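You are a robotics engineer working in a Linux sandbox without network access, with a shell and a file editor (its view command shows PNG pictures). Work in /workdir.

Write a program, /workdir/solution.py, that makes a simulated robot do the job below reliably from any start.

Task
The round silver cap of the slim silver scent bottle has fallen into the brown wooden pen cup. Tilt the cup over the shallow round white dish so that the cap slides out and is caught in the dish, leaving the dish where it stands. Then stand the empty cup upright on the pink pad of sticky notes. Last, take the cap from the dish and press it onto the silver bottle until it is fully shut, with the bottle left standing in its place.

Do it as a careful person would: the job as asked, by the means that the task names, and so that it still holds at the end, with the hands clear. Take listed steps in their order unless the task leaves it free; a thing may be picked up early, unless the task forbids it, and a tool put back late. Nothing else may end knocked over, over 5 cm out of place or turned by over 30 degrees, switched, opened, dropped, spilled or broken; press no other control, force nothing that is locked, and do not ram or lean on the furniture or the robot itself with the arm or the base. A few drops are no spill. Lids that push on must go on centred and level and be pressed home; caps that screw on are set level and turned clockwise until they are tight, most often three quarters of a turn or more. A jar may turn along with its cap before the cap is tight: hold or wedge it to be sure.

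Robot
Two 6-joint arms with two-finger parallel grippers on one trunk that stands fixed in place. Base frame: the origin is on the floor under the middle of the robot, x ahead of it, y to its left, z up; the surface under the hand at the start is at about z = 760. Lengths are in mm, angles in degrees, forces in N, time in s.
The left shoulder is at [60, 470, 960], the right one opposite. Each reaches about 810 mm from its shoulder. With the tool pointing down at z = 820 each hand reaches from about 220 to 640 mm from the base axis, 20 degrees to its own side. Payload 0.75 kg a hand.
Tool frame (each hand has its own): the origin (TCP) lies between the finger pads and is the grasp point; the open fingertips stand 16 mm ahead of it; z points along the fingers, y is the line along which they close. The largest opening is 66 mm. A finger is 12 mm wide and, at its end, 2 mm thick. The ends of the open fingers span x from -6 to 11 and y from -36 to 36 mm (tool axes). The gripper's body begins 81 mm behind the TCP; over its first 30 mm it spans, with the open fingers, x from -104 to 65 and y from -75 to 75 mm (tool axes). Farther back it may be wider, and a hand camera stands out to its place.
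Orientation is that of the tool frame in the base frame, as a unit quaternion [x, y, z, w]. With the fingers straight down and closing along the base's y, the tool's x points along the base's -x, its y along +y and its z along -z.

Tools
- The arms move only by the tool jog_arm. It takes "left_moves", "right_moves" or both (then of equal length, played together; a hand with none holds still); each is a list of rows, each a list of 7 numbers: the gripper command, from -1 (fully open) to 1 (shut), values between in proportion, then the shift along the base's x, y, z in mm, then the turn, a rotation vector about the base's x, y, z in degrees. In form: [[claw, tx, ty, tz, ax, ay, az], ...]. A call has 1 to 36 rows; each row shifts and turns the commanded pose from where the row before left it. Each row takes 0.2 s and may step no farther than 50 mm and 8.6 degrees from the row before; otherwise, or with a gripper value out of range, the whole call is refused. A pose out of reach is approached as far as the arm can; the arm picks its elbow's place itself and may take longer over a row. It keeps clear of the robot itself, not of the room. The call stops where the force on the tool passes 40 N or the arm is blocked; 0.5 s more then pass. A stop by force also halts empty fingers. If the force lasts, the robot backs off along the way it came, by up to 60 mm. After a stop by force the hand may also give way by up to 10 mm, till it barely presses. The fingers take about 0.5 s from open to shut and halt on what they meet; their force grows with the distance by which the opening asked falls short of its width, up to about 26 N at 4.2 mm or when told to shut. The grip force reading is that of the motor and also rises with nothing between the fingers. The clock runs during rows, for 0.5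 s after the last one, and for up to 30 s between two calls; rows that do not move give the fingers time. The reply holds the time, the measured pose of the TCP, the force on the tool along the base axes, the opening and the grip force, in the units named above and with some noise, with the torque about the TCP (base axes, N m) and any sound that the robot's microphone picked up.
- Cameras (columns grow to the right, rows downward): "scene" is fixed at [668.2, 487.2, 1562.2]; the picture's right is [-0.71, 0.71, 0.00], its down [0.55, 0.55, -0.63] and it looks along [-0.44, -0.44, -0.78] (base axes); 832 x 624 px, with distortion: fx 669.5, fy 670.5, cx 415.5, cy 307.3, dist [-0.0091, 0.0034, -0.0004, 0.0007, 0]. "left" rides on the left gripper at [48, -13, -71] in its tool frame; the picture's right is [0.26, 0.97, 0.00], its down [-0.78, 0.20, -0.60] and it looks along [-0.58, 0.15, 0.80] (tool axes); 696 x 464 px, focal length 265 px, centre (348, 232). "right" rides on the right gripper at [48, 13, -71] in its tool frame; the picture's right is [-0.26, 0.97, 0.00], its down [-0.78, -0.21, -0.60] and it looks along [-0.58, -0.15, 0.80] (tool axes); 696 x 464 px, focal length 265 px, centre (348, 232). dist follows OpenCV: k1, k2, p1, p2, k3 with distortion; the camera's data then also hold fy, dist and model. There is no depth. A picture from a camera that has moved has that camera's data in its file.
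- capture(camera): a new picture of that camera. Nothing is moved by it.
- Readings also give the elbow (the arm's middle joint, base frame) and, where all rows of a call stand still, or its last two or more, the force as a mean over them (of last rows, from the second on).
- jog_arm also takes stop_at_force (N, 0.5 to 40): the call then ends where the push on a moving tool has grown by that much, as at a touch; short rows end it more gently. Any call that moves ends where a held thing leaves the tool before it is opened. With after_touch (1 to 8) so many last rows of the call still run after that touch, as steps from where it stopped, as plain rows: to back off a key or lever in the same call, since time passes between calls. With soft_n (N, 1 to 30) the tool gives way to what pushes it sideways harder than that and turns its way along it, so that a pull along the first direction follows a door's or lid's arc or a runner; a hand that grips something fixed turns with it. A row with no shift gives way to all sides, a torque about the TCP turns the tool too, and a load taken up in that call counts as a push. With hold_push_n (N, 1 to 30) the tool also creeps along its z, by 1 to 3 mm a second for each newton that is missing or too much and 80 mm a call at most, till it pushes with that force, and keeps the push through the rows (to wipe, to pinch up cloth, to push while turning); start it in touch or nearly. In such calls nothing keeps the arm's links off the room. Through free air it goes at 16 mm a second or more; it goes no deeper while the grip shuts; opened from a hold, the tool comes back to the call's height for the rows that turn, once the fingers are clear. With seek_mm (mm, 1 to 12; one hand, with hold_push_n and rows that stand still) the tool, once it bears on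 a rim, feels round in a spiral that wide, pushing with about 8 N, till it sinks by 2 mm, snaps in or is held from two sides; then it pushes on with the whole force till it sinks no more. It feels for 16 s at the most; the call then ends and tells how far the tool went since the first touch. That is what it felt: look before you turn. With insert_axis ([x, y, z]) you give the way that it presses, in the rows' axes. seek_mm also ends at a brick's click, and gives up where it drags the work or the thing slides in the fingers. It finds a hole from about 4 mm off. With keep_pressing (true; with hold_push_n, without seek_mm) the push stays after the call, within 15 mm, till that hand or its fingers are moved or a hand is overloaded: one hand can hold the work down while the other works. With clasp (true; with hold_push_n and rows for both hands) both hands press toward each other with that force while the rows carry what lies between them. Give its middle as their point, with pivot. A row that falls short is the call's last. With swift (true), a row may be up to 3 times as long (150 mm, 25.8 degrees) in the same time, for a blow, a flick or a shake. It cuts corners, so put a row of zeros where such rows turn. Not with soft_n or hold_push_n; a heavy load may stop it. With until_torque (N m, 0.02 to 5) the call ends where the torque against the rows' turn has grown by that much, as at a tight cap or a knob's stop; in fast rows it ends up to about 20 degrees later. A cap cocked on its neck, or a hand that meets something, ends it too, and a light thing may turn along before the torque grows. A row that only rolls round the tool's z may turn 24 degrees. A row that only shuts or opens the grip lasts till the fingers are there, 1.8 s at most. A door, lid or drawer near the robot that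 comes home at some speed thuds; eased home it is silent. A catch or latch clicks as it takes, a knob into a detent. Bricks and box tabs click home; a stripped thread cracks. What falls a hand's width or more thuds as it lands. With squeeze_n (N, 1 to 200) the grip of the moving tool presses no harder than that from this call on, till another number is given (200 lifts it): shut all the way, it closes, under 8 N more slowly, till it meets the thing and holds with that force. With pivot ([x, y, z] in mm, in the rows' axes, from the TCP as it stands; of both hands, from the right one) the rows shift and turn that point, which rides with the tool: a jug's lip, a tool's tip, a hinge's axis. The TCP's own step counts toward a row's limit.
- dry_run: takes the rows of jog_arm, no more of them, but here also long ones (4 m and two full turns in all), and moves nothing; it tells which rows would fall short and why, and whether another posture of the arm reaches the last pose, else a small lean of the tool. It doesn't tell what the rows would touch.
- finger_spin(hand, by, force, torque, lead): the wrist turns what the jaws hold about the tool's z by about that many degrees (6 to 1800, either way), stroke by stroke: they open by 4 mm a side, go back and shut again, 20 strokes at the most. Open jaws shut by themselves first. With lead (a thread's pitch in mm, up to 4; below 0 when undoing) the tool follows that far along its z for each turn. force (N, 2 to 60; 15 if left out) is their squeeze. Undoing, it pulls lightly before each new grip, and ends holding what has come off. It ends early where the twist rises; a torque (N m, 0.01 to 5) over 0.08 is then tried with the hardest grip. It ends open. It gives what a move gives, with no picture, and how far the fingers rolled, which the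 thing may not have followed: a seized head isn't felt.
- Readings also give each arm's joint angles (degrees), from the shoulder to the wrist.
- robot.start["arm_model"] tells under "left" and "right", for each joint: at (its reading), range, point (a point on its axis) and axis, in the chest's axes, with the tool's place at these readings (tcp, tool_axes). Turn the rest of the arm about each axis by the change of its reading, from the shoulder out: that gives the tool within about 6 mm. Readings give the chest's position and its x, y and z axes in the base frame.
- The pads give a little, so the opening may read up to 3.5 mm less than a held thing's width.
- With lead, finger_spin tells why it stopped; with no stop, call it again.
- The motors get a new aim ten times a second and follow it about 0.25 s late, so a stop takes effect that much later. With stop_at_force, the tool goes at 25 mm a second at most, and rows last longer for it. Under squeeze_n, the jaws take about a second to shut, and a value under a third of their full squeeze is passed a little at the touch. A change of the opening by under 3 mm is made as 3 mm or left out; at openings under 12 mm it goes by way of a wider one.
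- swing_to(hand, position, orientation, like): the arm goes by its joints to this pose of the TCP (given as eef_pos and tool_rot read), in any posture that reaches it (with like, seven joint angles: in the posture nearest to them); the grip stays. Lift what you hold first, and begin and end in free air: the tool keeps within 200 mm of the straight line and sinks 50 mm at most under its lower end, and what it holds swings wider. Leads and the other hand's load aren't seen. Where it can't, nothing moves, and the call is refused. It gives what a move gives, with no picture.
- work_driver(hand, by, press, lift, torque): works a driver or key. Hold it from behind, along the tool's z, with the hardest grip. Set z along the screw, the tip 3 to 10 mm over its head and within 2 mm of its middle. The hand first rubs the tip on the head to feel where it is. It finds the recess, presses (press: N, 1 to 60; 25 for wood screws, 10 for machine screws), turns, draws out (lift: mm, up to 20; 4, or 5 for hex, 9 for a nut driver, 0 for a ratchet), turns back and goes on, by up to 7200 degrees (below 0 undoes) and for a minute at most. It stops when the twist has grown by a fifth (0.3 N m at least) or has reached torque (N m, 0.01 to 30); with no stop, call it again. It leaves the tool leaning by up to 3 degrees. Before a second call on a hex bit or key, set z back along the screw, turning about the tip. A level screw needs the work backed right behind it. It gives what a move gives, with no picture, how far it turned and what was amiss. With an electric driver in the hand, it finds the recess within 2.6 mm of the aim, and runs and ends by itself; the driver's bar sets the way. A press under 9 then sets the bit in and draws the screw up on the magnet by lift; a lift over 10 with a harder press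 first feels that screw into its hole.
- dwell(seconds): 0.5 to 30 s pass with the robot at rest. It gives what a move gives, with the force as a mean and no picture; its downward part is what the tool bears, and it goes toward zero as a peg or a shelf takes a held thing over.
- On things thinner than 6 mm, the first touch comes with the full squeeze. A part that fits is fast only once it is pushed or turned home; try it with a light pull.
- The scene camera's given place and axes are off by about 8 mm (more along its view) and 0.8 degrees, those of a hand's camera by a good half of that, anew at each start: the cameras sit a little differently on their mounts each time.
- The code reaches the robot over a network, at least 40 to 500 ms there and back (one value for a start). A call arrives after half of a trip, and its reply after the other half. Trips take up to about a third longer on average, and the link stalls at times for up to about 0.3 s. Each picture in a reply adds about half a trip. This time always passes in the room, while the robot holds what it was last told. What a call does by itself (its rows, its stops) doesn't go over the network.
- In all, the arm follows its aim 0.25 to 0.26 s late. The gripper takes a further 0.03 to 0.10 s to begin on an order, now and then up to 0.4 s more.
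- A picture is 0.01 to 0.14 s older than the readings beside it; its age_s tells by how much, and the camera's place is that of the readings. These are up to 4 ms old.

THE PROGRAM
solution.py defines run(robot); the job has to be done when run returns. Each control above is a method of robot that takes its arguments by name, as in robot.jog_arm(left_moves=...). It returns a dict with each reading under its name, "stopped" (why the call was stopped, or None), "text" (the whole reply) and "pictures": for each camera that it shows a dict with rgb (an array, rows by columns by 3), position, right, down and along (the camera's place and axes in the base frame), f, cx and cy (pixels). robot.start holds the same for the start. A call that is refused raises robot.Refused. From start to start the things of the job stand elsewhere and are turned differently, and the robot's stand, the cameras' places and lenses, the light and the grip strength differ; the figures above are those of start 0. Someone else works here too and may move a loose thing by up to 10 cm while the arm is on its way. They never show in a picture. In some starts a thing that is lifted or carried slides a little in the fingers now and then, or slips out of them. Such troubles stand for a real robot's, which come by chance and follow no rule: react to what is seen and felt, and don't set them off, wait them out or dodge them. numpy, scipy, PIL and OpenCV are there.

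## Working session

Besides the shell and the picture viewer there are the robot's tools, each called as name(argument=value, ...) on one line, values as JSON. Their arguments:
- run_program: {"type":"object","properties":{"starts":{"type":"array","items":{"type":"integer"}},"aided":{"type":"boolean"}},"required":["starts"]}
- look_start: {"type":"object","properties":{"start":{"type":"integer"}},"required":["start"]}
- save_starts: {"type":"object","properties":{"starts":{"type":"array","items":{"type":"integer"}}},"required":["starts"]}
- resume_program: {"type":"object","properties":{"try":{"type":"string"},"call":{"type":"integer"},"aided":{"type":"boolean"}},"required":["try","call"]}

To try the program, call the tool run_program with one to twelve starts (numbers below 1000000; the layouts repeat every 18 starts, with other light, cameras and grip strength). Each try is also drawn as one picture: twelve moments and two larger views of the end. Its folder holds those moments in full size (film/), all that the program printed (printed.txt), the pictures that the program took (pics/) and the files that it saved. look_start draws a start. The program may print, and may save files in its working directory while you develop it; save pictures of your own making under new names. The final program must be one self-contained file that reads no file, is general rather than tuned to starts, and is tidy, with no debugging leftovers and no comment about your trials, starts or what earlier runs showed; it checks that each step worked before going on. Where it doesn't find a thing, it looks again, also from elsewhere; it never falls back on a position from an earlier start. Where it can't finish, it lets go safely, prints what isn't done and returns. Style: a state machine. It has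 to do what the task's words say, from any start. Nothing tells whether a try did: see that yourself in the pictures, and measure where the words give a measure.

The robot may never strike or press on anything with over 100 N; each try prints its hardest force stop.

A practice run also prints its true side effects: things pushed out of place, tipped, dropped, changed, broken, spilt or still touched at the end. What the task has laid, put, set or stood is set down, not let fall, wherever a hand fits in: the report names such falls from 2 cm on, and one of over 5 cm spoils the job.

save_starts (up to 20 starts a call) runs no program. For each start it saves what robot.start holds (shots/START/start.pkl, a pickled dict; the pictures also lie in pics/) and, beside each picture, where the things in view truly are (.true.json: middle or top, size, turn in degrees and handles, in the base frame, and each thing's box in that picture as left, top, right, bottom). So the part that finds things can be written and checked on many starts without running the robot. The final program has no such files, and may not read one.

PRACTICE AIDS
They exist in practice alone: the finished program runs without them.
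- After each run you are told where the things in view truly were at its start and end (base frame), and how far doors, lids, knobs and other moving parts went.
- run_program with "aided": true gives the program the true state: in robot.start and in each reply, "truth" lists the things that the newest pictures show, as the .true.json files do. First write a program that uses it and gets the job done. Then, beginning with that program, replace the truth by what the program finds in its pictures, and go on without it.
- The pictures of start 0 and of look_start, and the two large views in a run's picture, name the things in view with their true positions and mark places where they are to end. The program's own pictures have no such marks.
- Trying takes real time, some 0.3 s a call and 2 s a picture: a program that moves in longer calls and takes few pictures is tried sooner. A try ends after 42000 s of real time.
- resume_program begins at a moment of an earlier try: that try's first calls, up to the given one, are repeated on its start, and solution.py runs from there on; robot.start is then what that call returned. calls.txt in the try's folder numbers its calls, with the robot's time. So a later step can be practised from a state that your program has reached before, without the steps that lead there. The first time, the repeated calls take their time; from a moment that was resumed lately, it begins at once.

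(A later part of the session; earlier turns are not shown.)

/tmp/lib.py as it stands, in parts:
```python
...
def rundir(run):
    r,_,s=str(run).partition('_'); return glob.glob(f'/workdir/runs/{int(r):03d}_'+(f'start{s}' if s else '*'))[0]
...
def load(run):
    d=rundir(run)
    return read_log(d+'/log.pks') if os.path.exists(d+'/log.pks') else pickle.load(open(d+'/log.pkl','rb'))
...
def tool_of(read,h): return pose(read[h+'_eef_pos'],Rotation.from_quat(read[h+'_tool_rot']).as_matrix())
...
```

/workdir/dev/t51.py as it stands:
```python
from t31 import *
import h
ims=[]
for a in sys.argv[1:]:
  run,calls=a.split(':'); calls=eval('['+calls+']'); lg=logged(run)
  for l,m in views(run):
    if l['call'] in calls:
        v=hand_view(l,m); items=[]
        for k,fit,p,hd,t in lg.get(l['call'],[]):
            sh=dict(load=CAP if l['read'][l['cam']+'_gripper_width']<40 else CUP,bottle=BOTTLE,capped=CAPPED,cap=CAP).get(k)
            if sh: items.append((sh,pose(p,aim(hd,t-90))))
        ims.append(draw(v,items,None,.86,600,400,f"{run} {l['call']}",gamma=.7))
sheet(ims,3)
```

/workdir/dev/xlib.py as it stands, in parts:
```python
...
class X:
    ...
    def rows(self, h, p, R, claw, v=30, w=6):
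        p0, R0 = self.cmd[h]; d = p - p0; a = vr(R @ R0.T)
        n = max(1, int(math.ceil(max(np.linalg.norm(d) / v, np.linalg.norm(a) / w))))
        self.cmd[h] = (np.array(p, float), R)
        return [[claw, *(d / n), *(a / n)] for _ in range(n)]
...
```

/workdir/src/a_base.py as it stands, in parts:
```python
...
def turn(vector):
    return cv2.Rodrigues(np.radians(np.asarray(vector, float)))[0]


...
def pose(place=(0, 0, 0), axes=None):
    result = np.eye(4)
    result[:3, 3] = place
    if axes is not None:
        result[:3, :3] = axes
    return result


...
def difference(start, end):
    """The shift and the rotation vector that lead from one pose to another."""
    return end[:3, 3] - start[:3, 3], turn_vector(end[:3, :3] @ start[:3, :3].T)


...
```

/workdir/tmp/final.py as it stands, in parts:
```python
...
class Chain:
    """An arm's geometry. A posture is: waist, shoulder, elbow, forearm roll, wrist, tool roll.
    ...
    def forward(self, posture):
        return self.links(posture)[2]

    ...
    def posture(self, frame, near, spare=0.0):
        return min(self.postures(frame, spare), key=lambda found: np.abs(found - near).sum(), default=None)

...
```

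```bash
cd /workdir/dev; python3 sm.py 45; for s in 20 41 53 44; do grep -A8 -- "-- level_cap" ../runs/045_start$s/dbg.txt | cut -c1-200; done
cat > t82.py <<'E'
"""command (accumulated) versus measured joints"""
from lib import *
import matplotlib
def moves(run):
    out=[]
    with open(rundir(run)+'/moves.pks','rb') as f:
        while True:
            try: out.append(pickle.load(f))
            except Exception: return out
def series(run,h):
    A=Chain(h); cmd=None; res=[]
    for m in moves(run):
        r=m['read']; T=tool_of(r,h); coarse=np.delete(np.array(r[h+'_joint angles'],float),2); q=A.posture(T,coarse,-30)
        if q is None: q=coarse
        kw=m['kw']; moved=False
        if m['name']=='swing_to' and kw['hand']==h:
            cmd=pose(kw['position'],Rotation.from_quat(kw['orientation']).as_matrix()); moved=True
        elif m['name']=='jog_arm' and h+'_moves' in kw:
            moved=True
            if cmd is None: cmd=T
            else:
              for row in kw[h+'_moves']: cmd=pose(cmd[:3,3]+row[1:4],turn(row[4:])@cmd[:3,:3])
            if r['stopped']: cmd=T
        if moved:
            c=A.posture(cmd,q,-30)
            res.append((m['call'],m['tag'],m['name'],q,(c if c is not None else q*np.nan),r[h+'_force'],r['stopped']))
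    return res
if __name__=='__main__':
    for run in sys.argv[1:]:
        run,h=run.split(':')
        for call,tag,name,q,c,f,st in series(run,h): print(call,tag,name[:3],q.round(1),(c-q).round(1),f,'STOP'*bool(st))
E
python3 -c "import matplotlib; print(matplotlib.__version__)"
```

```text
045_start20: [l e109. s8 p35] TAKE_CUP@9 (cup1.15 load1.28) [l e88. s4 p-10] (load1.27) POUR@27 (load1.31) g0.96 [l e109. s11 p35] (load1.17) STAND_CUP@50 <pped@57> (load1.09 pad1.00 stood1.22) FIND_CAP@61 [l e73. s31 p72] (dish0.81 cap0.76) [l e55. s1 p70] TAKE_CAP@67 (cap0.59 load0.66) [l e75. s51 p-2] (load0.61 bottle0.60) POST_WATCHER@83 [r e138. s6 p40] (post0.60) (load0.64 bottle1.01 cross0.54) HOOK_CAP@92 (load0.60 bottle0.64 cross0.64) hk1. [ 2. -4. 119.] t17 b0 (load0.69 bottle0.71 cross0.69) HOOK_CAP@118 (load0.56 bottle0.67 cross0.61) hk-6. [ 2. -4. 112.] t16 b0 (load0.63 bottle0.59 cross0.66) [r e80. s49 p86] PRESS_CAP@178 <snap@191> (capped0.82)

045_start41: [l e95. s9 p31] TAKE_CUP@10 (cup1.00 load1.26) [l e71. s4 p-6] (load1.34) POUR@31 <thud@40> SLID5/3@45 (load1.31) g0.97 [l e122. s11 p30] (load1.31) STAND_CUP@52 (load1.10 pad0.88 stood1.22) FIND_CAP@62 [r e96. s42 p85] (dish0.83 cap0.59) [r e105. s1 p68] TAKE_CAP@69 (cap0.41 load0.62) [r e115. s62 p26] (load0.63 bottle0.80) POST_WATCHER@86 [l e65. s22 p40] (post0.57) (load0.74 bottle0.73 cross0.36) HOOK_CAP@92 (load0.74 bottle0.74 cross0.37) hk-5.8 [ 3. 5. 111.] t22 b1 (load0.72 bottle0.58 cross0.44) [r e76. s47 p78] PRESS_CAP@135 <snap@155> (capped0.84)

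045_start44: [l e106. s12 p31] TAKE_CUP@8 (cup1.08 load1.15) [l e96. s4 p-5] (load1.16) POUR@24 <thud@34> (load1.12) g0.92 [l e135. s11 p30] (load1.16) STAND_CUP@45 (load1.10 pad0.44 stood1.24) FIND_CAP@55 [l e81. s31 p72] (dish0.89 cap0.83) [l e81. s1 p65] TAKE_CAP@61 (cap0.87 load0.94) LAY_CAP@76 [l e68. s7 p45] <pped@83> (load0.85 dish0.74) FIND_CAP@86 [l e79. s31 p72] (dish0.93 cap0.82) [l e98. s20 p45] (dish0.95 cap0.75) [l e52. s-0 p77] TAKE_CAP@96 (cap0.46 load0.80) [l e90. s19 p1] (load0.77 bottle0.54) POST_WATCHER@111 [r e104. s19 p40] (post0.67) (load0.69 bottle0.86 cross0.53) HOOK_CAP@118 (load0.58 bottle0.76 cross0.57) hk-6.2 [ 4. -2. 112.] t17 b1 (load0.55 bottle0.55 cross0.61) [r e80. s46 p70] PRESS_CAP@155 <snap@177> (capped0.82)

045_start53: [l e116. s8 p35] TAKE_CUP@10 (cup1.01 load1.10) [l e85. s4 p-11] SLID42/116@25 (load0.74) [l e80. s1 p80] <pped@39> (load0.75) [l e126. s8 p35] MOVED['cup'] [l e123. s8 p35] TAKE_CUP@49 (cup1.03 load1.12) [l e86. s4 p-10] SLID7/6@64 (load1.19) [l e84. s4 p-16] (load1.20) POUR@67 <thud@72> (load1.25) g0.94 [l e123. s11 p41] (load1.26) STAND_CUP@89 (load1.07 pad0.83 stood1.21) FIND_CAP@99 [l e67. s31 p72] (dish0.63 cap0.81) [l e65. s4 p59] TAKE_CAP@105 (cap0.72 load0.88) LAY_CAP@119 [l e70. s3 p44] (load0.65 dish0.96) FIND_CAP@130 [l e67. s31 p72] (dish0.75 cap0.78) [l e59. s1 p64] TAKE_CAP@135 (cap0.68 load0.90) LAY_CAP@147 [l e53. s-0 p71] <pped@156> (load0.81 dish0.91) FIND_CAP@158 [l e67. s31 p72] (dish0.72 cap0.86) [r e63. s2 p55] TAKE_CAP@163 (cap0.72 load0.78) [r e86. s64 p37] (load0.70 bottle0.77) POST_WATCHER@177 [l e78. s25 p40] (post0.54) (load0.77 bottle0.78 cross0.47) HOOK_CAP@183 (load0.71 bottle0.84 cross0.46) hk-5.8 [ 4. -1. 110.] t16 b1 (load0.70 bottle0.86 cross0.52) [r e77. s49 p86] PRESS_CAP@218 <snap@238>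 (capped0.81)

-- level_cap 158 277.7
163 level [-0.4  1.  -9. ] | [  2.  -2. 109.] t12 b0
164 level [-0.4 -0.9 -9.5] | [  1.  -2. 109.] t8 b1
165 level [ -1.2   0.3 -10.4] | [  1.  -1. 108.] t4 b0
166 level [ -0.3   0.3 -10.6] | [  0.   1. 108.] t0 b1
167 load <0.63/0.78 [ 417.7 -143.8  868.5] h80 t1> [-0.1  0.3  0.5] [ 0.  -0.9 -1. ] 23.80 | cap [430.0, -138.0, 887.0] t0
167 bottle <0.59/0.39 [ 419.1 -146.4  763.7] h143 t1> [  0.3   1.2 -12. ] | [  1.   1. 108.] t0 b1
168 cross <0.66/0.71 [ 426.1 -129.9  870.4] h-132 t2> <0.66/0.71 [ 430.9 -124.   764.5] h-133 t5> -1.43 [  0.9  -0.1 -12. ] | [  1.   1. 108.] t0 b1
-- reach_top 173 305.7
-- level_cap 119 236.9
120 level [ 0.5 -2.6 -6.3] | [  2.   5. 110.] t18 b1
121 level [-0.8 -0.5 -6.2] | [  0.   5. 109.] t13 b3
123 level [-0.9 -2.  -6.1] | [  0.   6. 108.] t9 b4
126 level [-0.2 -0.3 -6.6] | [  0.   6. 107.] t5 b5
127 load <0.72/0.72 [ 513.2 -188.4  879.7] h-44 t6> [ 0.2 -0.4 -0.5] [ 0.5  1.8 -0.8] 23.40 | cap [506.0, -176.0, 887.0] t5
127 bottle <0.58/0.54 [ 510.  -180.4  774.2] h-52 t5> [ -2.9  -0.1 -10.9] | [ -1.   6. 107.] t5 b5
128 cross <0.44/0.76 [ 498.  -193.2  872.7] h-174 t2> <0.53/0.71 [ 504.  -197.3  766.3] h178 t2> -2.59 [ -1.2   1.9 -10.9] | [ -1.   6. 107.] t5 b5
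-- reach_top 131 261.9
-- level_cap 207 452.0
208 level [-2.4  0.9 -6.5] | [  2.  -1. 110.] t12 b1
209 level [-2.1  0.1 -8.3] | [  2.  -1. 109.] t8 b1
210 level [-1.9  1.2 -8.4] | [  1.   0. 109.] t4 b0
211 level [-1.1  1.4 -8.3] | [  0.   1. 109.] t1 b0
212 load <0.70/0.73 [ 417.6 -116.6  869.6] h173 t2> [-0.5 -0.2  0.5] [ 0.5 -1.  -0.7] 23.90 | cap [419.0, -121.0, 888.0] t1
212 bottle <0.86/0.53 [ 422.8 -118.1  761.6] h172 t2> [-0.8  1.  -8.7] | [  0.   1. 109.] t1 b0
213 cross <0.52/0.58 [ 436.4 -119.7  881.3] h-4 t3> <0.45/0.70 [ 428.1 -121.8  774.8] h-16 t4> -1.76 [ 0.7  0.  -8.7] | [  0.   1. 109.] t1 b0
-- reach_top 216 472.7
-- level_cap 141 276.2
142 level [-1.4  0.9 -7.2] | [  3.  -1. 111.] t13 b0
143 level [-1.6  0.4 -7.4] | [  2.   0. 111.] t8 b0
144 level [-0.3  1.1 -9. ] | [  2.   1. 110.] t4 b0
145 level [-2.   0.2 -8.4] | [ -1.   1. 110.] t1 b0
146 load <0.55/0.77 [429.7 -63.6 873.2] h-124 t3> [-0.1 -0.5  0.2] [ 0.   1.5 -0.3] 23.80 | cap [436.0, -58.0, 889.0] t1
146 bottle <0.55/0.45 [437.2 -60.1 765.9] h-136 t3> [-2.5  1.2 -9.2] | [ -1.   1. 110.] t1 b0
147 cross <0.61/0.80 [430.6 -57.  870.2] h-20 t1> <0.66/0.73 [429.2 -51.8 761.9] h-28 t1> -2.34 [-0.3  0.4 -9.2] | [ -1.   1. 110.] t1 b0
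-- reach_top 150 297.0Traceback (most recent call last):
  File "<string>", line 1, in <module>
    import matplotlib; print(matplotlib.__version__)
    ^^^^^^^^^^^^^^^^^
ModuleNotFoundError: No module named 'matplotlib'
```

```bash
cd /workdir/dev; sed -i '/import matplotlib/d' t82.py; python3 t82.py 45_20:left | cut -c1-150 | awk 'NR<=200' | sed -E 's/ +/ /g; s/\[ /[/g' | sed -n '1,140p'
```

```text
2 begin jog [0.5 -35.2 119.2 0.3 80.2 0.4] [0. 0. 0. 0. 0. 0.] [10.8, -1.5, 8.8] 
6 reach_cup jog [64.4 5.3 105.7 -50.8 76. 95.9] [-0.3 1.3 -1.1 0.6 -0.5 -0.5] [1.8, -2.3, 6.2] 
7 reach_cup jog [74.8 32. 114. -70. 60.8 138.8] [-0.7 0.8 -1. 0.3 -1.5 -1.3] [1.3, -4.2, 5.1] 
8 reach_cup jog [74.9 32.1 114.1 -70. 60.7 138.8] [-0.8 0.7 -1.1 0.3 -1.4 -1.3] [0.9, -3.7, 4.6] 
11 take_cup jog [69. 35.1 110.2 -76.4 56. 137.6] [-0.7 0.9 -2.1 0.5 -1. -1.2] [-6.3, 11.5, 7.5] 
12 take_cup jog [69. 35.1 109.9 -76.8 56.5 138.3] [-0.3 0.8 -2.1 0.8 -0.7 -1.3] [-3.4, 12.0, 6.3] 
14 take_cup jog [65. 36.1 109.6 -82.6 53.4 139.2] [-0.6 1. -2.2 1.4 -1. -2. ] [-2.8, 2.0, 5.2] 
15 take_cup jog [64.8 36.1 109.8 -82.2 53.2 138.5] [-0.6 1. -1.6 1.6 -0.7 -1.9] [0.8, -4.4, 4.1] 
17 take_cup jog [61.8 38. 106.2 -80.1 53.4 134.8] [-0.7 1. -2.5 1.3 -0.7 -1.6] [-6.9, 12.2, 5.6] 
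18 take_cup jog [61.6 38.1 105.7 -80.4 53.5 135.2] [-0.6 0.9 -2.4 1.1 -0.6 -1.5] [-6.4, 12.4, 6.7] 
20 take_cup jog [61.4 37.9 105.8 -80.7 52.6 135. ] [-0.7 -1.7 -1.1 0.6 -1.5 -1. ] [6.5, -14.0, -10.6] 
21 take_cup jog [61.3 37.3 106.7 -81.3 52. 135.2] [-0.6 -1.5 -1.3 1. -1.1 -1.1] [6.6, -13.3, -11.9] 
22 take_cup jog [61.2 37.2 106.8 -81.4 51.9 135.4] [-0.6 -1.4 -1.4 1.1 -1. -1.3] [6.4, -13.8, -4.3] 
23 take_cup jog [61.3 34.3 107.4 -79.3 52. 132.5] [-0.6 -1.6 -1.5 1.1 -0.6 -1.8] [7.9, -12.6, -13.5] 
25 reach_dish jog [45.3 36.3 95.4 -116.8 29.6 78.1] [0.3 1.1 -3.1 3.3 0.4 -3.6] [-13.6, 10.8, 4.3] 
28 pour jog [45.2 38.9 94.9 -123.6 31.6 59.5] [0.5 1.4 -3.1 3. 1.5 -3.1] [-10.4, 9.1, 5.5] 
29 pour jog [45.6 43.4 91.5 -123.3 33.3 33.7] [0.7 1.5 -3.2 1.9 1.5 -1.6] [-12.6, 12.7, 5.6] 
30 pour jog [45.9 43.7 90.7 -121.9 33.2 33. ] [0.6 1.2 -2.8 1.2 1.1 -1.2] [-11.7, 13.4, 5.2] 
32 pour jog [46.8 45. 88.4 -120.3 33.1 16.9] [0.5 1.4 -3.2 1.1 1.4 -1.2] [-8.5, 10.9, 5.5] 
33 pour jog [48. 46.3 85.1 -116. 33. -3.2] [0.4 1.5 -2.9 -0.2 1.5 -0.2] [-11.7, 11.6, 5.2] 
34 pour jog [49.9 47.2 80.6 -108.7 32.7 -33.4] [0.5 1.5 -2.8 -1.2 1.3 0.5] [-5.3, 7.0, 4.8] 
35 pour jog [51.9 47.3 83.3 -120.5 41.4 -27.6] [0.5 0.2 -2.1 -1. 1.6 0.1] [9.1, -10.0, -4.6] 
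37 pour jog [53.1 47.2 85.7 -127.8 49.9 -22.3] [0.4 -0.7 -2.1 -1.1 2. 0.4] [13.3, -15.8, -11.0] 
38 pour jog [54.1 48.1 87.9 -133.7 59.8 -18. ] [0.1 1.8 -2.4 -1.3 1.6 0.4] [-1.2, 1.6, 4.4] 
39 pour jog [54.5 49.8 87.9 -138.1 66.9 -16. ] [0.1 2.1 -2.6 -1. 1.8 0.2] [2.4, -1.9, 4.1] 
41 pour jog [46.6 33.7 93.3 -103. 31.2 64. ] [0.6 -1.3 -2.2 2.8 0.7 -2.5] [13.0, -13.0, -10.0] 
43 check_dish jog [36.4 23.1 105.6 -42.2 11.2 23.3] [0.3 -1.2 -2. 2.2 1.4 -2.1] [13.7, -12.6, -9.9] 
44 check_dish swi [28.7 22.5 114.5 -11.3 -3.4 4. ] [0.1 -2.7 0. 7.9 -0.2 -7. ] [14.9, -9.2, -9.9] 
45 check_dish swi [26.5 21.3 117.5 6.8 -7.5 -9.2] [-0.1 -2.7 0.1 1.8 -0.6 -1.4] [15.7, -6.7, -9.7] 
46 check_dish jog [21.6 22.3 125. 23.9 -24.8 -15.5] [0.1 -0.4 -0.6 1.2 0.5 -1.4] [4.0, -2.0, 5.9] 
48 reach_pad jog [21.5 22.6 124.3 23.8 -23.3 -16.2] [0.2 -0.4 -1.3 1. 0.7 -1.2] [-12.6, 6.2, 3.0] 
52 stand_cup jog [32. 31.6 110.4 48.6 -24.7 -34.8] [0.2 -0.2 -1.1 0.7 -0.1 -0.6] [-11.8, 7.5, 6.6] 
54 stand_cup jog [32.3 33.2 110.4 46.7 -25.5 -31.7] [-0. -0.3 -0.3 -0.5 -0.2 0.3] [-2.9, 1.4, 4.9] 
55 stand_cup jog [32.1 33.3 110.3 45.9 -25.5 -31.2] [-0.3 -0.3 -0.2 0. 0.2 -0.2] [1.8, -1.6, 3.2] 
57 stand_cup jog [32. 34.7 110.1 43.6 -26.8 -29.3] [0. 0. 0. 0. 0. 0.] [-3.1, 1.0, -1.9] STOP
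58 stand_cup jog [32. 34.7 110.1 44.2 -26.7 -29.8] [-0.1 0.8 0.1 -1.2 -0.2 1.6] [-4.1, 0.7, 4.7] 
59 stand_cup jog [32. 34.7 110. 44.7 -26.6 -30.3] [-0.1 0.8 0.1 -1.6 -0.3 2.1] [0.2, 2.1, 0.6] 
60 stand_cup jog [37.9 22.3 129.9 44.5 -34. -23.1] [0.6 -0.6 0.6 -1.2 -1.2 1.2] [11.5, -6.1, -11.0] 
62 find_cap jog [39.5 12.1 117.5 61.1 -10.8 -46.8] [0.3 1.2 -0.1 -5.2 -0.2 4.7] [-10.5, 8.4, 3.9] 
63 find_cap swi [41.2 21.6 103.4 43.2 8.8 -33.4] [0.2 -0.1 -1.1 -1.8 0.4 1.5] [-12.1, 8.2, 4.0] 
64 find_cap jog [45.4 40.4 72.7 0.6 49.3 -1.1] [0.2 -0.2 -0.9 -0.3 0.1 0.3] [-14.6, 16.3, 1.5] 
66 reach_cap jog [39.2 48.1 57. 15.6 64.8 48.3] [-0. -0.3 -0.7 -0. 0. 0.4] [-21.3, 17.1, 0.2] 
67 reach_cap jog [39.2 48.1 57. 15.4 64.9 48.8] [-0. -0.4 -0.7 0.1 -0. -0.1] [-11.8, 9.0, 1.8] 
69 take_cap jog [39.7 48.7 60.3 16.5 58.6 47.1] [0.1 -0.4 0.1 0.3 -0.2 -0.4] [6.4, -3.3, 5.8] 
71 take_cap jog [40. 51.1 59.4 17. 57.7 46.9] [0.1 -0.3 -0.8 0.4 0.1 -0.3] [-19.8, 16.8, 2.2] 
73 take_cap jog [40.2 52.8 58.1 17.8 58.3 45.9] [-0. 0. -1.6 0.3 0.5 -0.2] [-12.4, 10.6, 3.0] 
74 take_cap jog [40.1 53. 57.7 18. 57.3 45.6] [-0.2 -0.1 -1.3 -0.1 0.4 0. ] [-12.7, 10.6, 3.1] 
76 take_cap jog [40.2 54.6 56.2 18.2 58.1 45.7] [0.1 -0. -1.5 0. 0.6 0.3] [-21.7, 17.3, 3.2] 
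77 take_cap jog [40.1 54.7 56. 18.3 58.4 45.7] [0.1 -0.1 -1.2 -0.1 0.3 0.2] [-22.3, 18.0, 3.8] 
78 take_cap jog [40.2 53.3 53.2 17.5 63. 47.1] [0.1 -3.4 -0.5 -0.3 0. 0.5] [-1.4, 0.6, -9.5] 
80 reach_bottle jog [43.3 42.6 71.3 -14.6 12.2 34.6] [0.2 -3.3 0.3 -0.3 -0.7 0.1] [17.7, -19.5, -6.1] 
81 reach_bottle swi [45.3 41.5 81.1 -39.1 -8.2 44.1] [0.2 -3.1 -0. -0.8 -0.3 0.5] [10.8, -16.6, -10.9] 
82 reach_bottle jog [47. 39.2 89.4 -49.8 -32.3 37.4] [0. -0.2 0.1 0.8 -0.3 -0.6] [2.9, -3.9, 5.7] 
89 bring_cap_over jog [53.1 41.5 77.6 -65.7 -17.6 56. ] [0.2 -0.3 -1.1 -0.6 0. 0.8] [-10.6, 15.4, 5.5] 
90 bring_cap_over jog [53.3 41.6 77.3 -65.8 -18.3 56.2] [0.1 -0.3 -1.2 -0.6 -0.5 0.7] [-7.2, 12.3, 6.1] 
93 hook_cap jog [55.7 47.2 66.2 -75.5 -15.3 68.6] [0.4 -0.2 -1. 1.6 0.4 -1.4] [-9.1, 17.2, 7.6] 
94 hook_cap jog [55.9 47.2 67.8 -67.1 -15.4 60. ] [0.3 -1. 0.5 2.4 -0.2 -2.3] [4.1, -6.7, 0.5] 
95 hook_cap jog [55.9 47.3 68.1 -65.9 -15.5 59. ] [0.2 -1. 0.5 2.3 -0.2 -2.3] [4.2, -6.0, 1.9] 
96 hook_cap jog [56. 47.2 68.3 -65.3 -15.5 58.3] [0.1 -1. 0.7 2.6 -0.5 -2.7] [3.5, -6.1, 1.9] 
97 hook_cap jog [56. 47.2 69. -63.5 -15.8 56.4] [0.1 -1. 0.3 1.8 -0.3 -1.7] [4.1, -6.2, 0.9] 
98 hook_cap jog [55.9 47.2 69.3 -62.4 -16. 55.4] [0.1 -1. 0.4 1.5 -0.3 -1.5] [2.6, -7.1, 2.2] 
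99 hook_cap jog [55.9 47.3 69.6 -61.7 -16.4 54.5] [0. -1.1 0.3 1.6 -0.1 -1.5] [4.4, -6.9, 0.5] 
100 hook_cap jog [56. 47.3 70. -60.4 -16.4 53.3] [-0.1 -1. 0.1 0.9 -0.4 -1. ] [3.5, -7.0, 0.8] 
103 hook_cap jog [55.8 47.2 70.6 -60.3 -16.9 53. ] [-0. -1. -0.1 1.6 -0.1 -1.5] [3.5, -8.2, 0.7] 
106 hook_cap jog [55.8 47.2 70.9 -59.2 -16.9 51.9] [-0.2 -1. -0.1 1.1 -0.4 -1.2] [4.0, -8.8, 0.3] 
107 hook_cap jog [55.7 47.3 71.1 -58.9 -17.3 51.5] [-0.1 -1. 0. 1.5 -0.2 -1.5] [3.5, -7.8, 0.3] 
108 hook_cap jog [55.7 47.2 71.5 -57.4 -17.3 49.9] [-0.2 -0.9 -0.1 0.7 -0.3 -0.7] [2.8, -7.6, 1.4] 
109 hook_cap jog [55.7 47.3 71.4 -57.6 -17.5 50.2] [-0.1 -0.9 0.2 1.6 -0.4 -1.7] [2.1, -5.5, 1.6] 
110 hook_cap jog [55.7 47.2 71.7 -56.4 -17.7 48.8] [-0.2 -0.9 0.1 1.1 -0.3 -1.1] [2.8, -7.3, 2.1] 
111 hook_cap jog [55.7 47.2 72.1 -55.5 -17.7 47.9] [-0.2 -0.8 0. 0.9 -0.5 -1. ] [3.0, -6.9, 2.5] 
112 hook_cap jog [55.5 47.3 72.1 -55.5 -18.2 47.8] [-0.1 -0.8 0.2 1.5 -0.2 -1.5] [2.9, -7.6, 2.2] 
113 hook_cap jog [55.6 47.3 72.3 -54.6 -18.2 47. ] [-0.1 -0.7 0.2 1.3 -0.3 -1.3] [3.6, -7.5, 3.2] 
114 hook_cap jog [55.5 47.3 72.3 -54.5 -18.4 46.7] [-0.1 -0.7 0.4 1.8 -0.3 -1.7] [-0.8, -0.3, 5.0] 
116 lift_cap_off jog [55.7 47.2 70.1 -62.2 -15.8 54.7] [0.1 -3. -0.9 -0.3 -0.2 0.5] [1.3, 1.6, -8.4] 
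119 hook_cap jog [55.7 47.2 65.5 -76.8 -14.8 71.5] [0.1 -2.6 -0.6 0.6 -0. -0.6] [-2.3, 4.1, -3.1] 
120 hook_cap jog [55.8 47.2 68.1 -67.3 -15.5 61.3] [0. -2.5 0.2 -0.6 -0.4 0.8] [8.9, -13.9, -6.7] 
121 hook_cap jog [55.9 47.2 68.6 -65.3 -15.5 59.4] [-0.1 -2.5 -0. -1.7 -0.5 1.9] [8.2, -14.6, -5.8] 
122 hook_cap jog [55.9 47.2 68.6 -65.4 -15.6 59.5] [-0.2 -2.5 0.3 -0.8 -0.6 0.8] [7.7, -12.6, -5.9] 
123 hook_cap jog [55.9 47.2 68.9 -65. -15.8 59. ] [-0.2 -2.4 0.2 -0.5 -0.6 0.5] [8.2, -14.6, -6.6] 
124 hook_cap jog [55.9 47.3 69.3 -63.6 -15.9 57.6] [-0.3 -2.4 0. -1.1 -0.6 1.2] [8.1, -15.7, -7.2] 
127 hook_cap jog [55.7 47.3 69.4 -63.3 -16.2 57.2] [-0.2 -2.3 0.2 -0.8 -0.5 0.9] [7.1, -14.9, -6.1] 
128 hook_cap jog [55.8 47.2 69.8 -62.2 -16.2 55.9] [-0.3 -2.3 -0.1 -1.3 -0.6 1.3] [8.1, -14.9, -6.1] 
129 hook_cap jog [55.7 47.3 69.9 -61.4 -16.5 55.1] [-0.3 -2.2 -0. -1.4 -0.5 1.4] [7.6, -15.1, -4.9] 
130 hook_cap jog [55.7 47.2 70. -61.3 -16.6 55. ] [-0.2 -2.1 0.1 -0.7 -0.5 0.9] [7.1, -13.9, -4.3] 
131 hook_cap jog [55.7 47.2 70. -60.7 -16.6 54.4] [-0.2 -2. 0.1 -0.7 -0.6 0.8] [6.3, -13.0, -3.1] 
132 hook_cap jog [55.7 47.2 70.5 -59.4 -16.8 53. ] [-0.2 -1.9 -0.3 -1.3 -0.4 1.5] [6.4, -14.2, -4.5] 
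133 hook_cap jog [55.6 47.2 70.6 -59.4 -17.1 52.9] [-0.1 -1.8 -0.2 -0.8 -0.3 1. ] [6.9, -13.3, -3.1] 
134 hook_cap jog [55.6 47.2 70.6 -58.6 -17.1 52.2] [-0.1 -1.6 -0.3 -1. -0.3 1.1] [6.3, -11.7, -2.3] 
135 hook_cap jog [55.6 47.2 70.7 -57.7 -17.4 51.2] [-0.1 -1.5 -0.3 -1.4 -0.1 1.6] [4.8, -10.5, -0.7] 
136 hook_cap jog [55.6 47.2 70.7 -57.1 -17.3 50.6] [-0.1 -1.3 -0.3 -1.4 -0.3 1.6] [5.3, -9.8, -1.2] 
137 hook_cap jog [55.6 47.3 70.5 -57.7 -17.3 51.2] [0. -1.2 -0. -0.4 -0.4 0.5] [4.9, -9.2, -1.2] 
138 hook_cap jog [55.6 47.3 70.6 -57. -17.3 50.6] [0. -1.1 -0. -0.5 -0.4 0.5] [4.0, -6.7, 1.0] 
139 hook_cap jog [55.6 47.3 70.9 -55.6 -17.4 49.1] [0.1 -1. -0.3 -1.2 -0.4 1.4] [5.1, -7.8, 0.1] 
140 hook_cap jog [55.6 47.3 70.9 -55.4 -17.5 49.1] [0.1 -0.8 -0.3 -0.8 -0.4 0.8] [3.4, -5.2, 1.5] 
141 hook_cap jog [55.7 47.2 71.1 -54.3 -17.5 47.9] [0.1 -0.6 -0.4 -1.3 -0.4 1.4] [3.4, -4.5, 3.0] 
142 hook_cap jog [55.9 47.3 70.9 -53.9 -17.5 47.4] [-0. -0.5 -0.2 -1.3 -0.5 1.4] [1.5, -1.5, 3.9] 
143 hook_cap jog [55.8 47.3 70.9 -54. -17.6 47.5] [-0. -0.4 -0.1 -0.8 -0.5 0.9] [-1.4, 0.9, 5.3] 
144 hook_cap jog [55.9 47.4 70.9 -53.5 -17.5 47.1] [-0.1 -0.3 -0.2 -0.9 -0.7 0.9] [-2.7, 2.2, 4.4] 
145 hook_cap jog [55.9 47.6 71. -52.6 -17.9 46. ] [-0.1 -0.4 -0.1 -1.4 -0.5 1.5] [-1.1, -0.2, 4.3] 
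148 hook_cap jog [55.9 47.8 70.9 -52.8 -17.8 46.2] [-0.2 -0.5 0.1 -0.7 -0.7 0.8] [-0.8, 0.4, 5.3] 
149 hook_cap jog [55.9 47.8 71.1 -52.2 -18.2 45.5] [-0.2 -0.6 0.3 -0.6 -0.6 0.6] [1.8, -5.3, 5.5] 
150 hook_cap jog [55.8 47.9 71.2 -51.8 -18.5 45.1] [-0.2 -0.6 0.5 -0.3 -0.5 0.4] [0.8, -3.9, 5.5] 
151 hook_cap jog [55.8 47.9 71.7 -51.2 -18.7 44.3] [-0.3 -0.6 0.3 -0.4 -0.5 0.5] [1.5, -4.8, 5.6] 
152 hook_cap jog [55.9 47.9 71.9 -49.9 -18.9 43.1] [-0.4 -0.6 0.3 -1.1 -0.6 1.1] [2.0, -5.0, 4.8] 
153 hook_cap jog [55.8 47.8 72.3 -49.4 -19.1 42.5] [-0.3 -0.5 0.2 -1.1 -0.5 1.1] [1.9, -4.2, 4.9] 
154 hook_cap jog [55.8 47.8 72.5 -49. -19.2 42.1] [-0.3 -0.4 0.2 -0.9 -0.6 0.9] [1.0, -4.1, 5.0] 
155 hook_cap jog [55.7 47.8 72.9 -48.5 -19.6 41.5] [-0.3 -0.4 -0. -0.9 -0.4 1. ] [2.1, -5.1, 3.8] 
156 hook_cap jog [55.7 47.8 73.1 -47.9 -19.7 40.8] [-0.3 -0.3 -0. -1. -0.5 1.1] [2.0, -5.2, 4.9] 
157 hook_cap jog [55.7 48. 73.2 -47.4 -19.9 40.3] [-0.2 -0.4 0. -1. -0.4 1.1] [1.8, -4.2, 5.9] 
159 level_cap jog [55.3 49.4 74.2 -39.4 -25. 32.8] [-0.2 0.6 0.8 0.6 -0.3 -0.9] [3.1, -5.5, 10.5] 
160 level_cap jog [55.3 48.8 75.2 -39.3 -24.8 32.1] [0. -1.6 0.2 0.7 0.1 -0.8] [11.0, -17.5, -3.5] 
161 level_cap jog [55.4 48.7 75.3 -38.3 -25.1 31.3] [0. -1.5 -0.3 0. -0.2 -0.3] [8.2, -13.0, -2.1] 
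162 level_cap jog [55.4 48.7 75.3 -38. -25.1 30.8] [0.1 -1.5 -0.7 0. 0.3 -0.2] [0.2, 1.3, -2.3] 
163 level_cap jog [55.5 48.8 75. -38.1 -24.7 30.9] [0.1 -1.6 -0.7 0.4 0. -0.2] [-5.7, 10.6, -1.1] 
164 level_cap jog [55.4 50. 75.7 -32.5 -29.6 25.7] [-0.1 0.2 0.6 1.2 -0.7 -1.2] [2.4, -5.0, 7.2] 
165 level_cap jog [55.3 51. 77.2 -27.2 -35.7 20.5] [-0.2 0.2 0.3 0.4 -0.5 -0.7] [2.5, -5.7, 7.2] 
166 level_cap jog [55.1 52.6 77.4 -24.7 -41. 17.9] [-0.1 0.1 -0.1 0.4 -0.2 -0.5] [-0.2, -1.7, 7.7] 
169 level_cap jog [55.1 52.6 77.4 -24.6 -41.1 17.8] [-0.1 0. -0.1 0.3 -0.1 -0.3] [1.8, -3.1, -1.0] 
170 level_cap jog [52.9 45.4 94.4 -23.7 -49.7 14.6] [-0.1 -3.2 0.8 0.4 -0.8 -0.6] [9.6, -15.2, -10.7] 
174 reach_top jog [36.6 20.4 102.1 -19.9 -10.2 12.7] [0.1 -2.4 0.1 2.1 -0. -2. ] [13.5, -11.4, -6.7] 
175 reach_top swi [29. 11.3 105.9 -13.3 9.2 7.9] [-0.1 -2.4 0.2 0.4 0.1 0.1] [14.8, -10.6, -3.4] 
176 reach_top jog [0.3 -35.8 118.3 -0.3 81. 0.5] [-0.4 -1. 0.1 0.3 0.3 -0. ] [10.4, -2.7, 7.2] 
```

```bash
cd /workdir/dev; cat > t83.py <<'E'
from t82 import *
def torques(A,q,F,T):
    base=A.forward(q); out=[]
    for s in np.eye(6)/100:
        d,w=difference(base,A.forward(q+s)); out.append((d@F/1000+np.radians(w)@T)/np.radians(.01))
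    return np.array(out)
def table(run,h):
    A=Chain(h); M={m['call']:m for m in moves(run)}; rows=[]; prev=None
    for call,tag,name,q,c,f,st in series(run,h):
        tau=-torques(A,q,np.array(f),np.array(M[call]['read'][h+'_torque']))
        if prev is not None: rows.append(dict(call=call,tag=tag,name=name,q=q,dq=q-prev[0],lead=c-q,dlead=c-q-prev[1],tau=tau,dtau=tau-prev[2],stop=st))
        prev=(q,c-q,tau)
    return rows
if __name__=='__main__':
  for run in sys.argv[1:]:
    for h in('left','right'):
        R=table(run,h)
        ok=[r for r in R if r['name']=='jog_arm' and not r['stop'] and np.abs(r['dq']).max()<12 and r['tag'] not in('press_cap',) and np.isfinite(r['dlead']).all()]
        for j in(0,1,2):
            x=np.array([r['dlead'][j] for r in ok]); y=np.array([r['dtau'][j] for r in ok])
            if len(x)<8: continue
            k=(x@y)/(x@x); up=[r['tau'][j] for r in R if r['dq'][j]>.25 and r['name']=='jog_arm' and not r['stop'] and r['tag']!='press_cap']; dn=[r['tau'][j] for r in R if r['dq'][j]<-.25 and r['name']=='jog_arm' and not r['stop'] and r['tag']!='press_cap']
            print(run,h,j,len(x),'k %.2f res %.2f deg'%(k,np.std(y/k-x)),'up',np.percentile(up,[10,50,90]).round(1),'down',np.percentile(dn,[10,50,90]).round(1),'band %.1f'%((np.median(up)-np.median(dn))/k))
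E
python3 t83.py 45_20 45_41 45_53 45_44
```

```text
45_20 left 0 91 k 1.73 res 0.55 deg up [-1.1  0.2  1.5] down [-1.4 -0.2  1.5] band 0.2
45_20 left 1 91 k 2.62 res 0.64 deg up [-1.5  1.9  5.2] down [-5.5 -3.8  1.6] band 2.2
45_20 left 2 91 k 3.99 res 0.42 deg up [0.2 2.  3.6] down [-6.1 -3.  -0.5] band 1.3
45_41 left 0 19 k -0.40 res 2.55 deg up [-0.4  0.4  0.6] down [-1.2 -0.1  1.5] band -1.4
45_41 left 1 19 k 3.65 res 0.38 deg up [1.3 2.3 3.2] down [-7.8 -5.4 -1.9] band 2.1
45_41 left 2 19 k 5.02 res 0.21 deg up [-2.2  0.9  2.8] down [-4.7 -2.6 -1.6] band 0.7
45_41 right 0 38 k -1.33 res 0.44 deg up [-1.2 -0.4 -0.1] down [-0.8 -0.2  1.6] band 0.2
45_41 right 1 38 k 2.15 res 0.58 deg up [-0.8  0.7  3.1] down [-3.8  0.2  2.5] band 0.2
45_41 right 2 38 k 4.93 res 0.27 deg up [2.5 3.2 4.2] down [-5.3 -3.9 -1.8] band 1.4
45_53 left 0 67 k 0.70 res 1.87 deg up [-1.7  0.1  1.5] down [-1.8 -0.5  1.3] band 0.9
45_53 left 1 67 k 1.17 res 1.87 deg up [-1.9  1.7  3.3] down [-6.7 -1.9  1.2] band 3.1
45_53 left 2 67 k 4.96 res 0.62 deg up [1.3 2.8 6.1] down [-6.6 -3.4  0.4] band 1.2
45_53 right 0 35 k -2.92 res 0.28 deg up [-1.1  0.5  1.3] down [0.  1.6 1.8] band 0.4
45_53 right 1 35 k 1.57 res 0.60 deg up [-0.7  1.2  1.8] down [-3.8 -0.4  1.5] band 1.0
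45_53 right 2 35 k 5.06 res 0.29 deg up [-0.1  1.9  3.1] down [-4.4 -4.1  2. ] band 1.2
45_44 left 0 62 k 0.32 res 2.93 deg up [-0.8  0.1  1.7] down [-1.3  0.2  0.9] band -0.4
45_44 left 1 62 k 1.52 res 1.04 deg up [0.2 2.1 3.1] down [-5.2 -3.6  1.4] band 3.8
45_44 left 2 62 k 4.56 res 0.37 deg up [-0.4  2.3  3.3] down [-4.3 -2.2  0.4] band 1.0
```

```bash
cd /workdir/dev; cat > t84.py <<'E'
from t83 import *
for run in sys.argv[1:]:
  for h in('left','right'):
    R=table(run,h)
    for j in(0,1,2,4):
        last=None; out=[]
        for r in R:
            if r['name']!='jog_arm' or r['stop'] or not np.isfinite(r['lead'][j]) or r['tag']=='press_cap': last=None; continue
            if abs(r['dq'][j])>.15:
                s=np.sign(r['dq'][j])
                if last and s!=last[0] and np.abs(r['dq']).max()<10: out.append('%.1f%s'%(s*(r['lead'][j]-last[1]),'+' if s>0 else '-'))
                last=(s,r['lead'][j])
        if out: print(run,h,j,*out)
E
python3 t84.py 45_20 45_41 45_53 45_44
```

```text
45_20 left 0 -0.1- 0.3- 0.1+ 0.3-
45_20 left 1 2.6- 3.4- 2.1- 1.8+
45_20 left 2 1.1- 1.1+ 0.7- 0.8+ 0.8- 1.5+ 1.1- -0.2- -0.3+ -0.2- 0.6+ 0.9- 1.2+
45_20 left 4 0.3+ 0.3- 0.1+ 0.8- 0.1+ 0.2- 0.4+ 0.1- 0.3+ 0.6- 0.6- -0.1+ 0.2+ 0.7-
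45_41 left 0 0.2-
45_41 left 1 2.7- 2.7+ 2.5+
45_41 left 2 0.4+
45_41 left 4 0.1+ -0.1- 0.2+ 0.3- 0.6+ 0.4-
45_41 right 0 0.3+ 0.1+ 0.2- 0.2+ 0.4-
45_41 right 1 -0.3+ 1.9- 1.0+ 1.9-
45_41 right 2 1.5- 0.7- 0.9+
45_41 right 4 0.6+ 0.5- -0.1+ 0.2+ 0.4+ 0.4- -0.4+ 0.7-
45_53 left 0 0.2+ 0.3- 0.4- 0.1+ 0.2+ 0.3+ 0.6-
45_53 left 1 2.1- 2.3- 2.3+ 2.3+ 2.5+ 2.9- 2.4- 2.6- 2.8- 2.8+
45_53 left 2 0.9+ 0.9+ 0.7- 0.9+ 0.7- 0.7+ 0.5- -0.6- 0.7+ 1.7- 0.9+
45_53 left 4 0.1- -0.2+ 0.4- 0.2+ 0.2- 0.2+ 0.5- 0.0+ 0.3- 0.9+ 0.4+ -0.0- -0.3+ 0.0- 0.3+ 0.6- -0.2+ 0.9- -0.3+ 0.5+ 0.0+ 0.4- 0.2+
45_53 right 0 0.2- 0.2- 0.3+
45_53 right 1 2.7- 2.3- -0.2+
45_53 right 2 0.5- 0.8+ 0.4-
45_53 right 4 0.2+ 0.2- -0.1+ 0.6+ 0.5- 0.5+
45_44 left 0 0.3- 0.1- 0.2- 0.1+ 0.0+
45_44 left 1 2.8- 2.3+ 2.5- 3.0- 3.0-
45_44 left 2 0.7+ 0.6+ -0.3- 0.5- 0.4+ 0.7- 0.1+ 1.9+ -0.5+ 1.2- 0.8+
45_44 left 4 0.7+ 0.3- 0.1- -0.6+ 0.9+ 1.2- 0.3+ 0.5- 0.1+ 0.1- -0.3- 0.4+ 0.1- -0.1- -0.4+ 0.4-
```

```bash
cd /workdir; awk '/-- reach_bottle/{f=1} f' runs/045_start41/dbg.txt | cut -c1-200 | head -24; cd dev; python3 t51.py 45_41:87,93,105,127 >/dev/null; grep -h -A5 -- "-- level_cap" ../runs/04[2-5]*/dbg.txt | grep "level \[" | awk 'NR%4==0' | sed -E 's/.*\| //; s/ +/ /g' | tr '\n' ';'
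```

```text
-- reach_bottle 82 176.7
82 plan right [ 20.  23. 115. -64. -36.  41.] spare 62 pitch 26 heading=56 | 
   [REFUSED swing_to it found no way there; nothing moved [ 23.   14.8   0.  105.1 -78.1 -10.8 110.6] ]
   [REFUSED swing_to it found no way there; nothing moved [ 20.6  14.9   0.  105.7 -90.1 -17.6 105.9] ]
   [REFUSED swing_to it found no way there; nothing moved [  18.1   14.9    0.   106.3 -102.1  -24.4  101.1] ]
   [REFUSED swing_to it found no way there; nothing moved [ 25.4  14.8   0.  104.5 -66.1  -4.1 115.3] ]
   [REFUSED swing_to it found no way there; nothing moved [  14.5   15.     0.   107.2 -120.2  -34.6   94. ] ]
86 load <0.63/0.73 [ 514.2 -252.1  910.9] h55 t18> [ 0.7 -0.1 -1. ] [ 0.2  1.1 -0.4] 23.40 | cap [518.0, -240.0, 920.0] t23
86 bottle <0.80/0.90 [ 510.  -175.7  776.1] h-47 t6> [ -4.1 -67.5  18.7] | [  4. -56. 141.] t23 b0
-- post_watcher 86 192.1
86 plan left [57. 45. 65. -4. 20.  5.] spare 22 pitch 40  | 
89 post <0.57/1.00 [ 507.4 -192.6  768.7] h-156 t4> | 
-- bring_cap_over 89 204.2
91 load <0.74/0.73 [ 524.7 -212.9  914.6] h34 t14> [-0.8 -0.7  1.8] [ 0.2 -3.4 -0.7] 23.40 | cap [528.0, -202.0, 924.0] t19
91 bottle <0.73/0.70 [ 505.5 -175.   773.7] h-47 t7> [ 10.1 -28.1  24.9] | [ 14. -18. 145.] t19 b0
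92 cross <0.36/0.79 [ 509.9 -221.1  911.7] h68 t13> <0.57/1.00 [ 507.4 -192.7  768.7] h-155 t4> -3.12 [ 11.3 -25.2  24.9] | [ 14. -18. 145.] t19 b0
-- hook_cap 92 209.4
100 load <0.74/0.72 [ 516.5 -183.9  901.3] h34 t16> [-0.5  0.   0.5] [ 0.2 -0.8 -0.3] 23.40 | cap [520.0, -173.0, 911.0] t22
100 bottle <0.87/0.71 [ 502.5 -177.4  770.7] h-48 t7> [ 5.   3.6 14.6] | [  6.  11. 132.] t22 b0
101 cross <0.45/0.76 [ 502.4 -189.4  899. ] h65 t15> <0.58/1.00 [ 507.3 -192.6  768.7] h-154 t3> 0.06 [ 5.   3.5 14.6] | [  6.  11. 132.] t22 b0
107 load <0.74/0.73 [ 512.3 -185.   892.7] h34 t16> [0.3 0.1 0.3] [-0.1  0.1  0.2] 23.40 | cap [516.0, -175.0, 903.0] t22
107 bottle <0.74/0.74 [ 505.  -178.   770.2] h-54 t6> [-0.3  3.5  6.3] | [  2.   9. 124.] t22 b0
108 cross <0.37/0.74 [ 499.4 -193.   890.4] h64 t15> <0.51/0.91 [ 507.5 -192.9  768.3] h-147 t3> 1.35 [-1.1  2.4  6.3] | [  2.   9. 124.] t22 b0
119 load <0.76/0.72 [ 512.4 -189.6  880.5] h34 t16> [ 0.3  0.4 -0.8] [-0.   0.4  0.1] 23.40 | cap [516.0, -179.0, 890.0] t22
[ 0. 0. 108.] t1 b0;[ 1. 2. 109.] t3 b2;[ -2. 0. 111.] t1 b0;[ 0. 0. 111.] t1 b0;[ 1. -1. 110.] t1 b2;[ 1. 1. 108.] t1 b0;[ -2. 0. 110.] t1 b0;[ -2. -2. 109.] t2 b3;[ -1. 1. 111.] t0 b0;[ 3. 2. 118.] t4 b1;[ 1. 0. 111.] t2 b1;[ 1. 0. 109.] t1 b0;[ -1. -2. 110.] t2 b0;[ 0. 0. 109.] t3 b0;[ 1. -2. 109.] t8 b0;[ -3. -3. 112.] t3 b4;[ 0. 1. 108.] t0 b1;[ 0. 6. 107.] t5 b5;[ -1. 1. 110.] t1 b0;[ 0. 1. 109.] t1 b0;
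```

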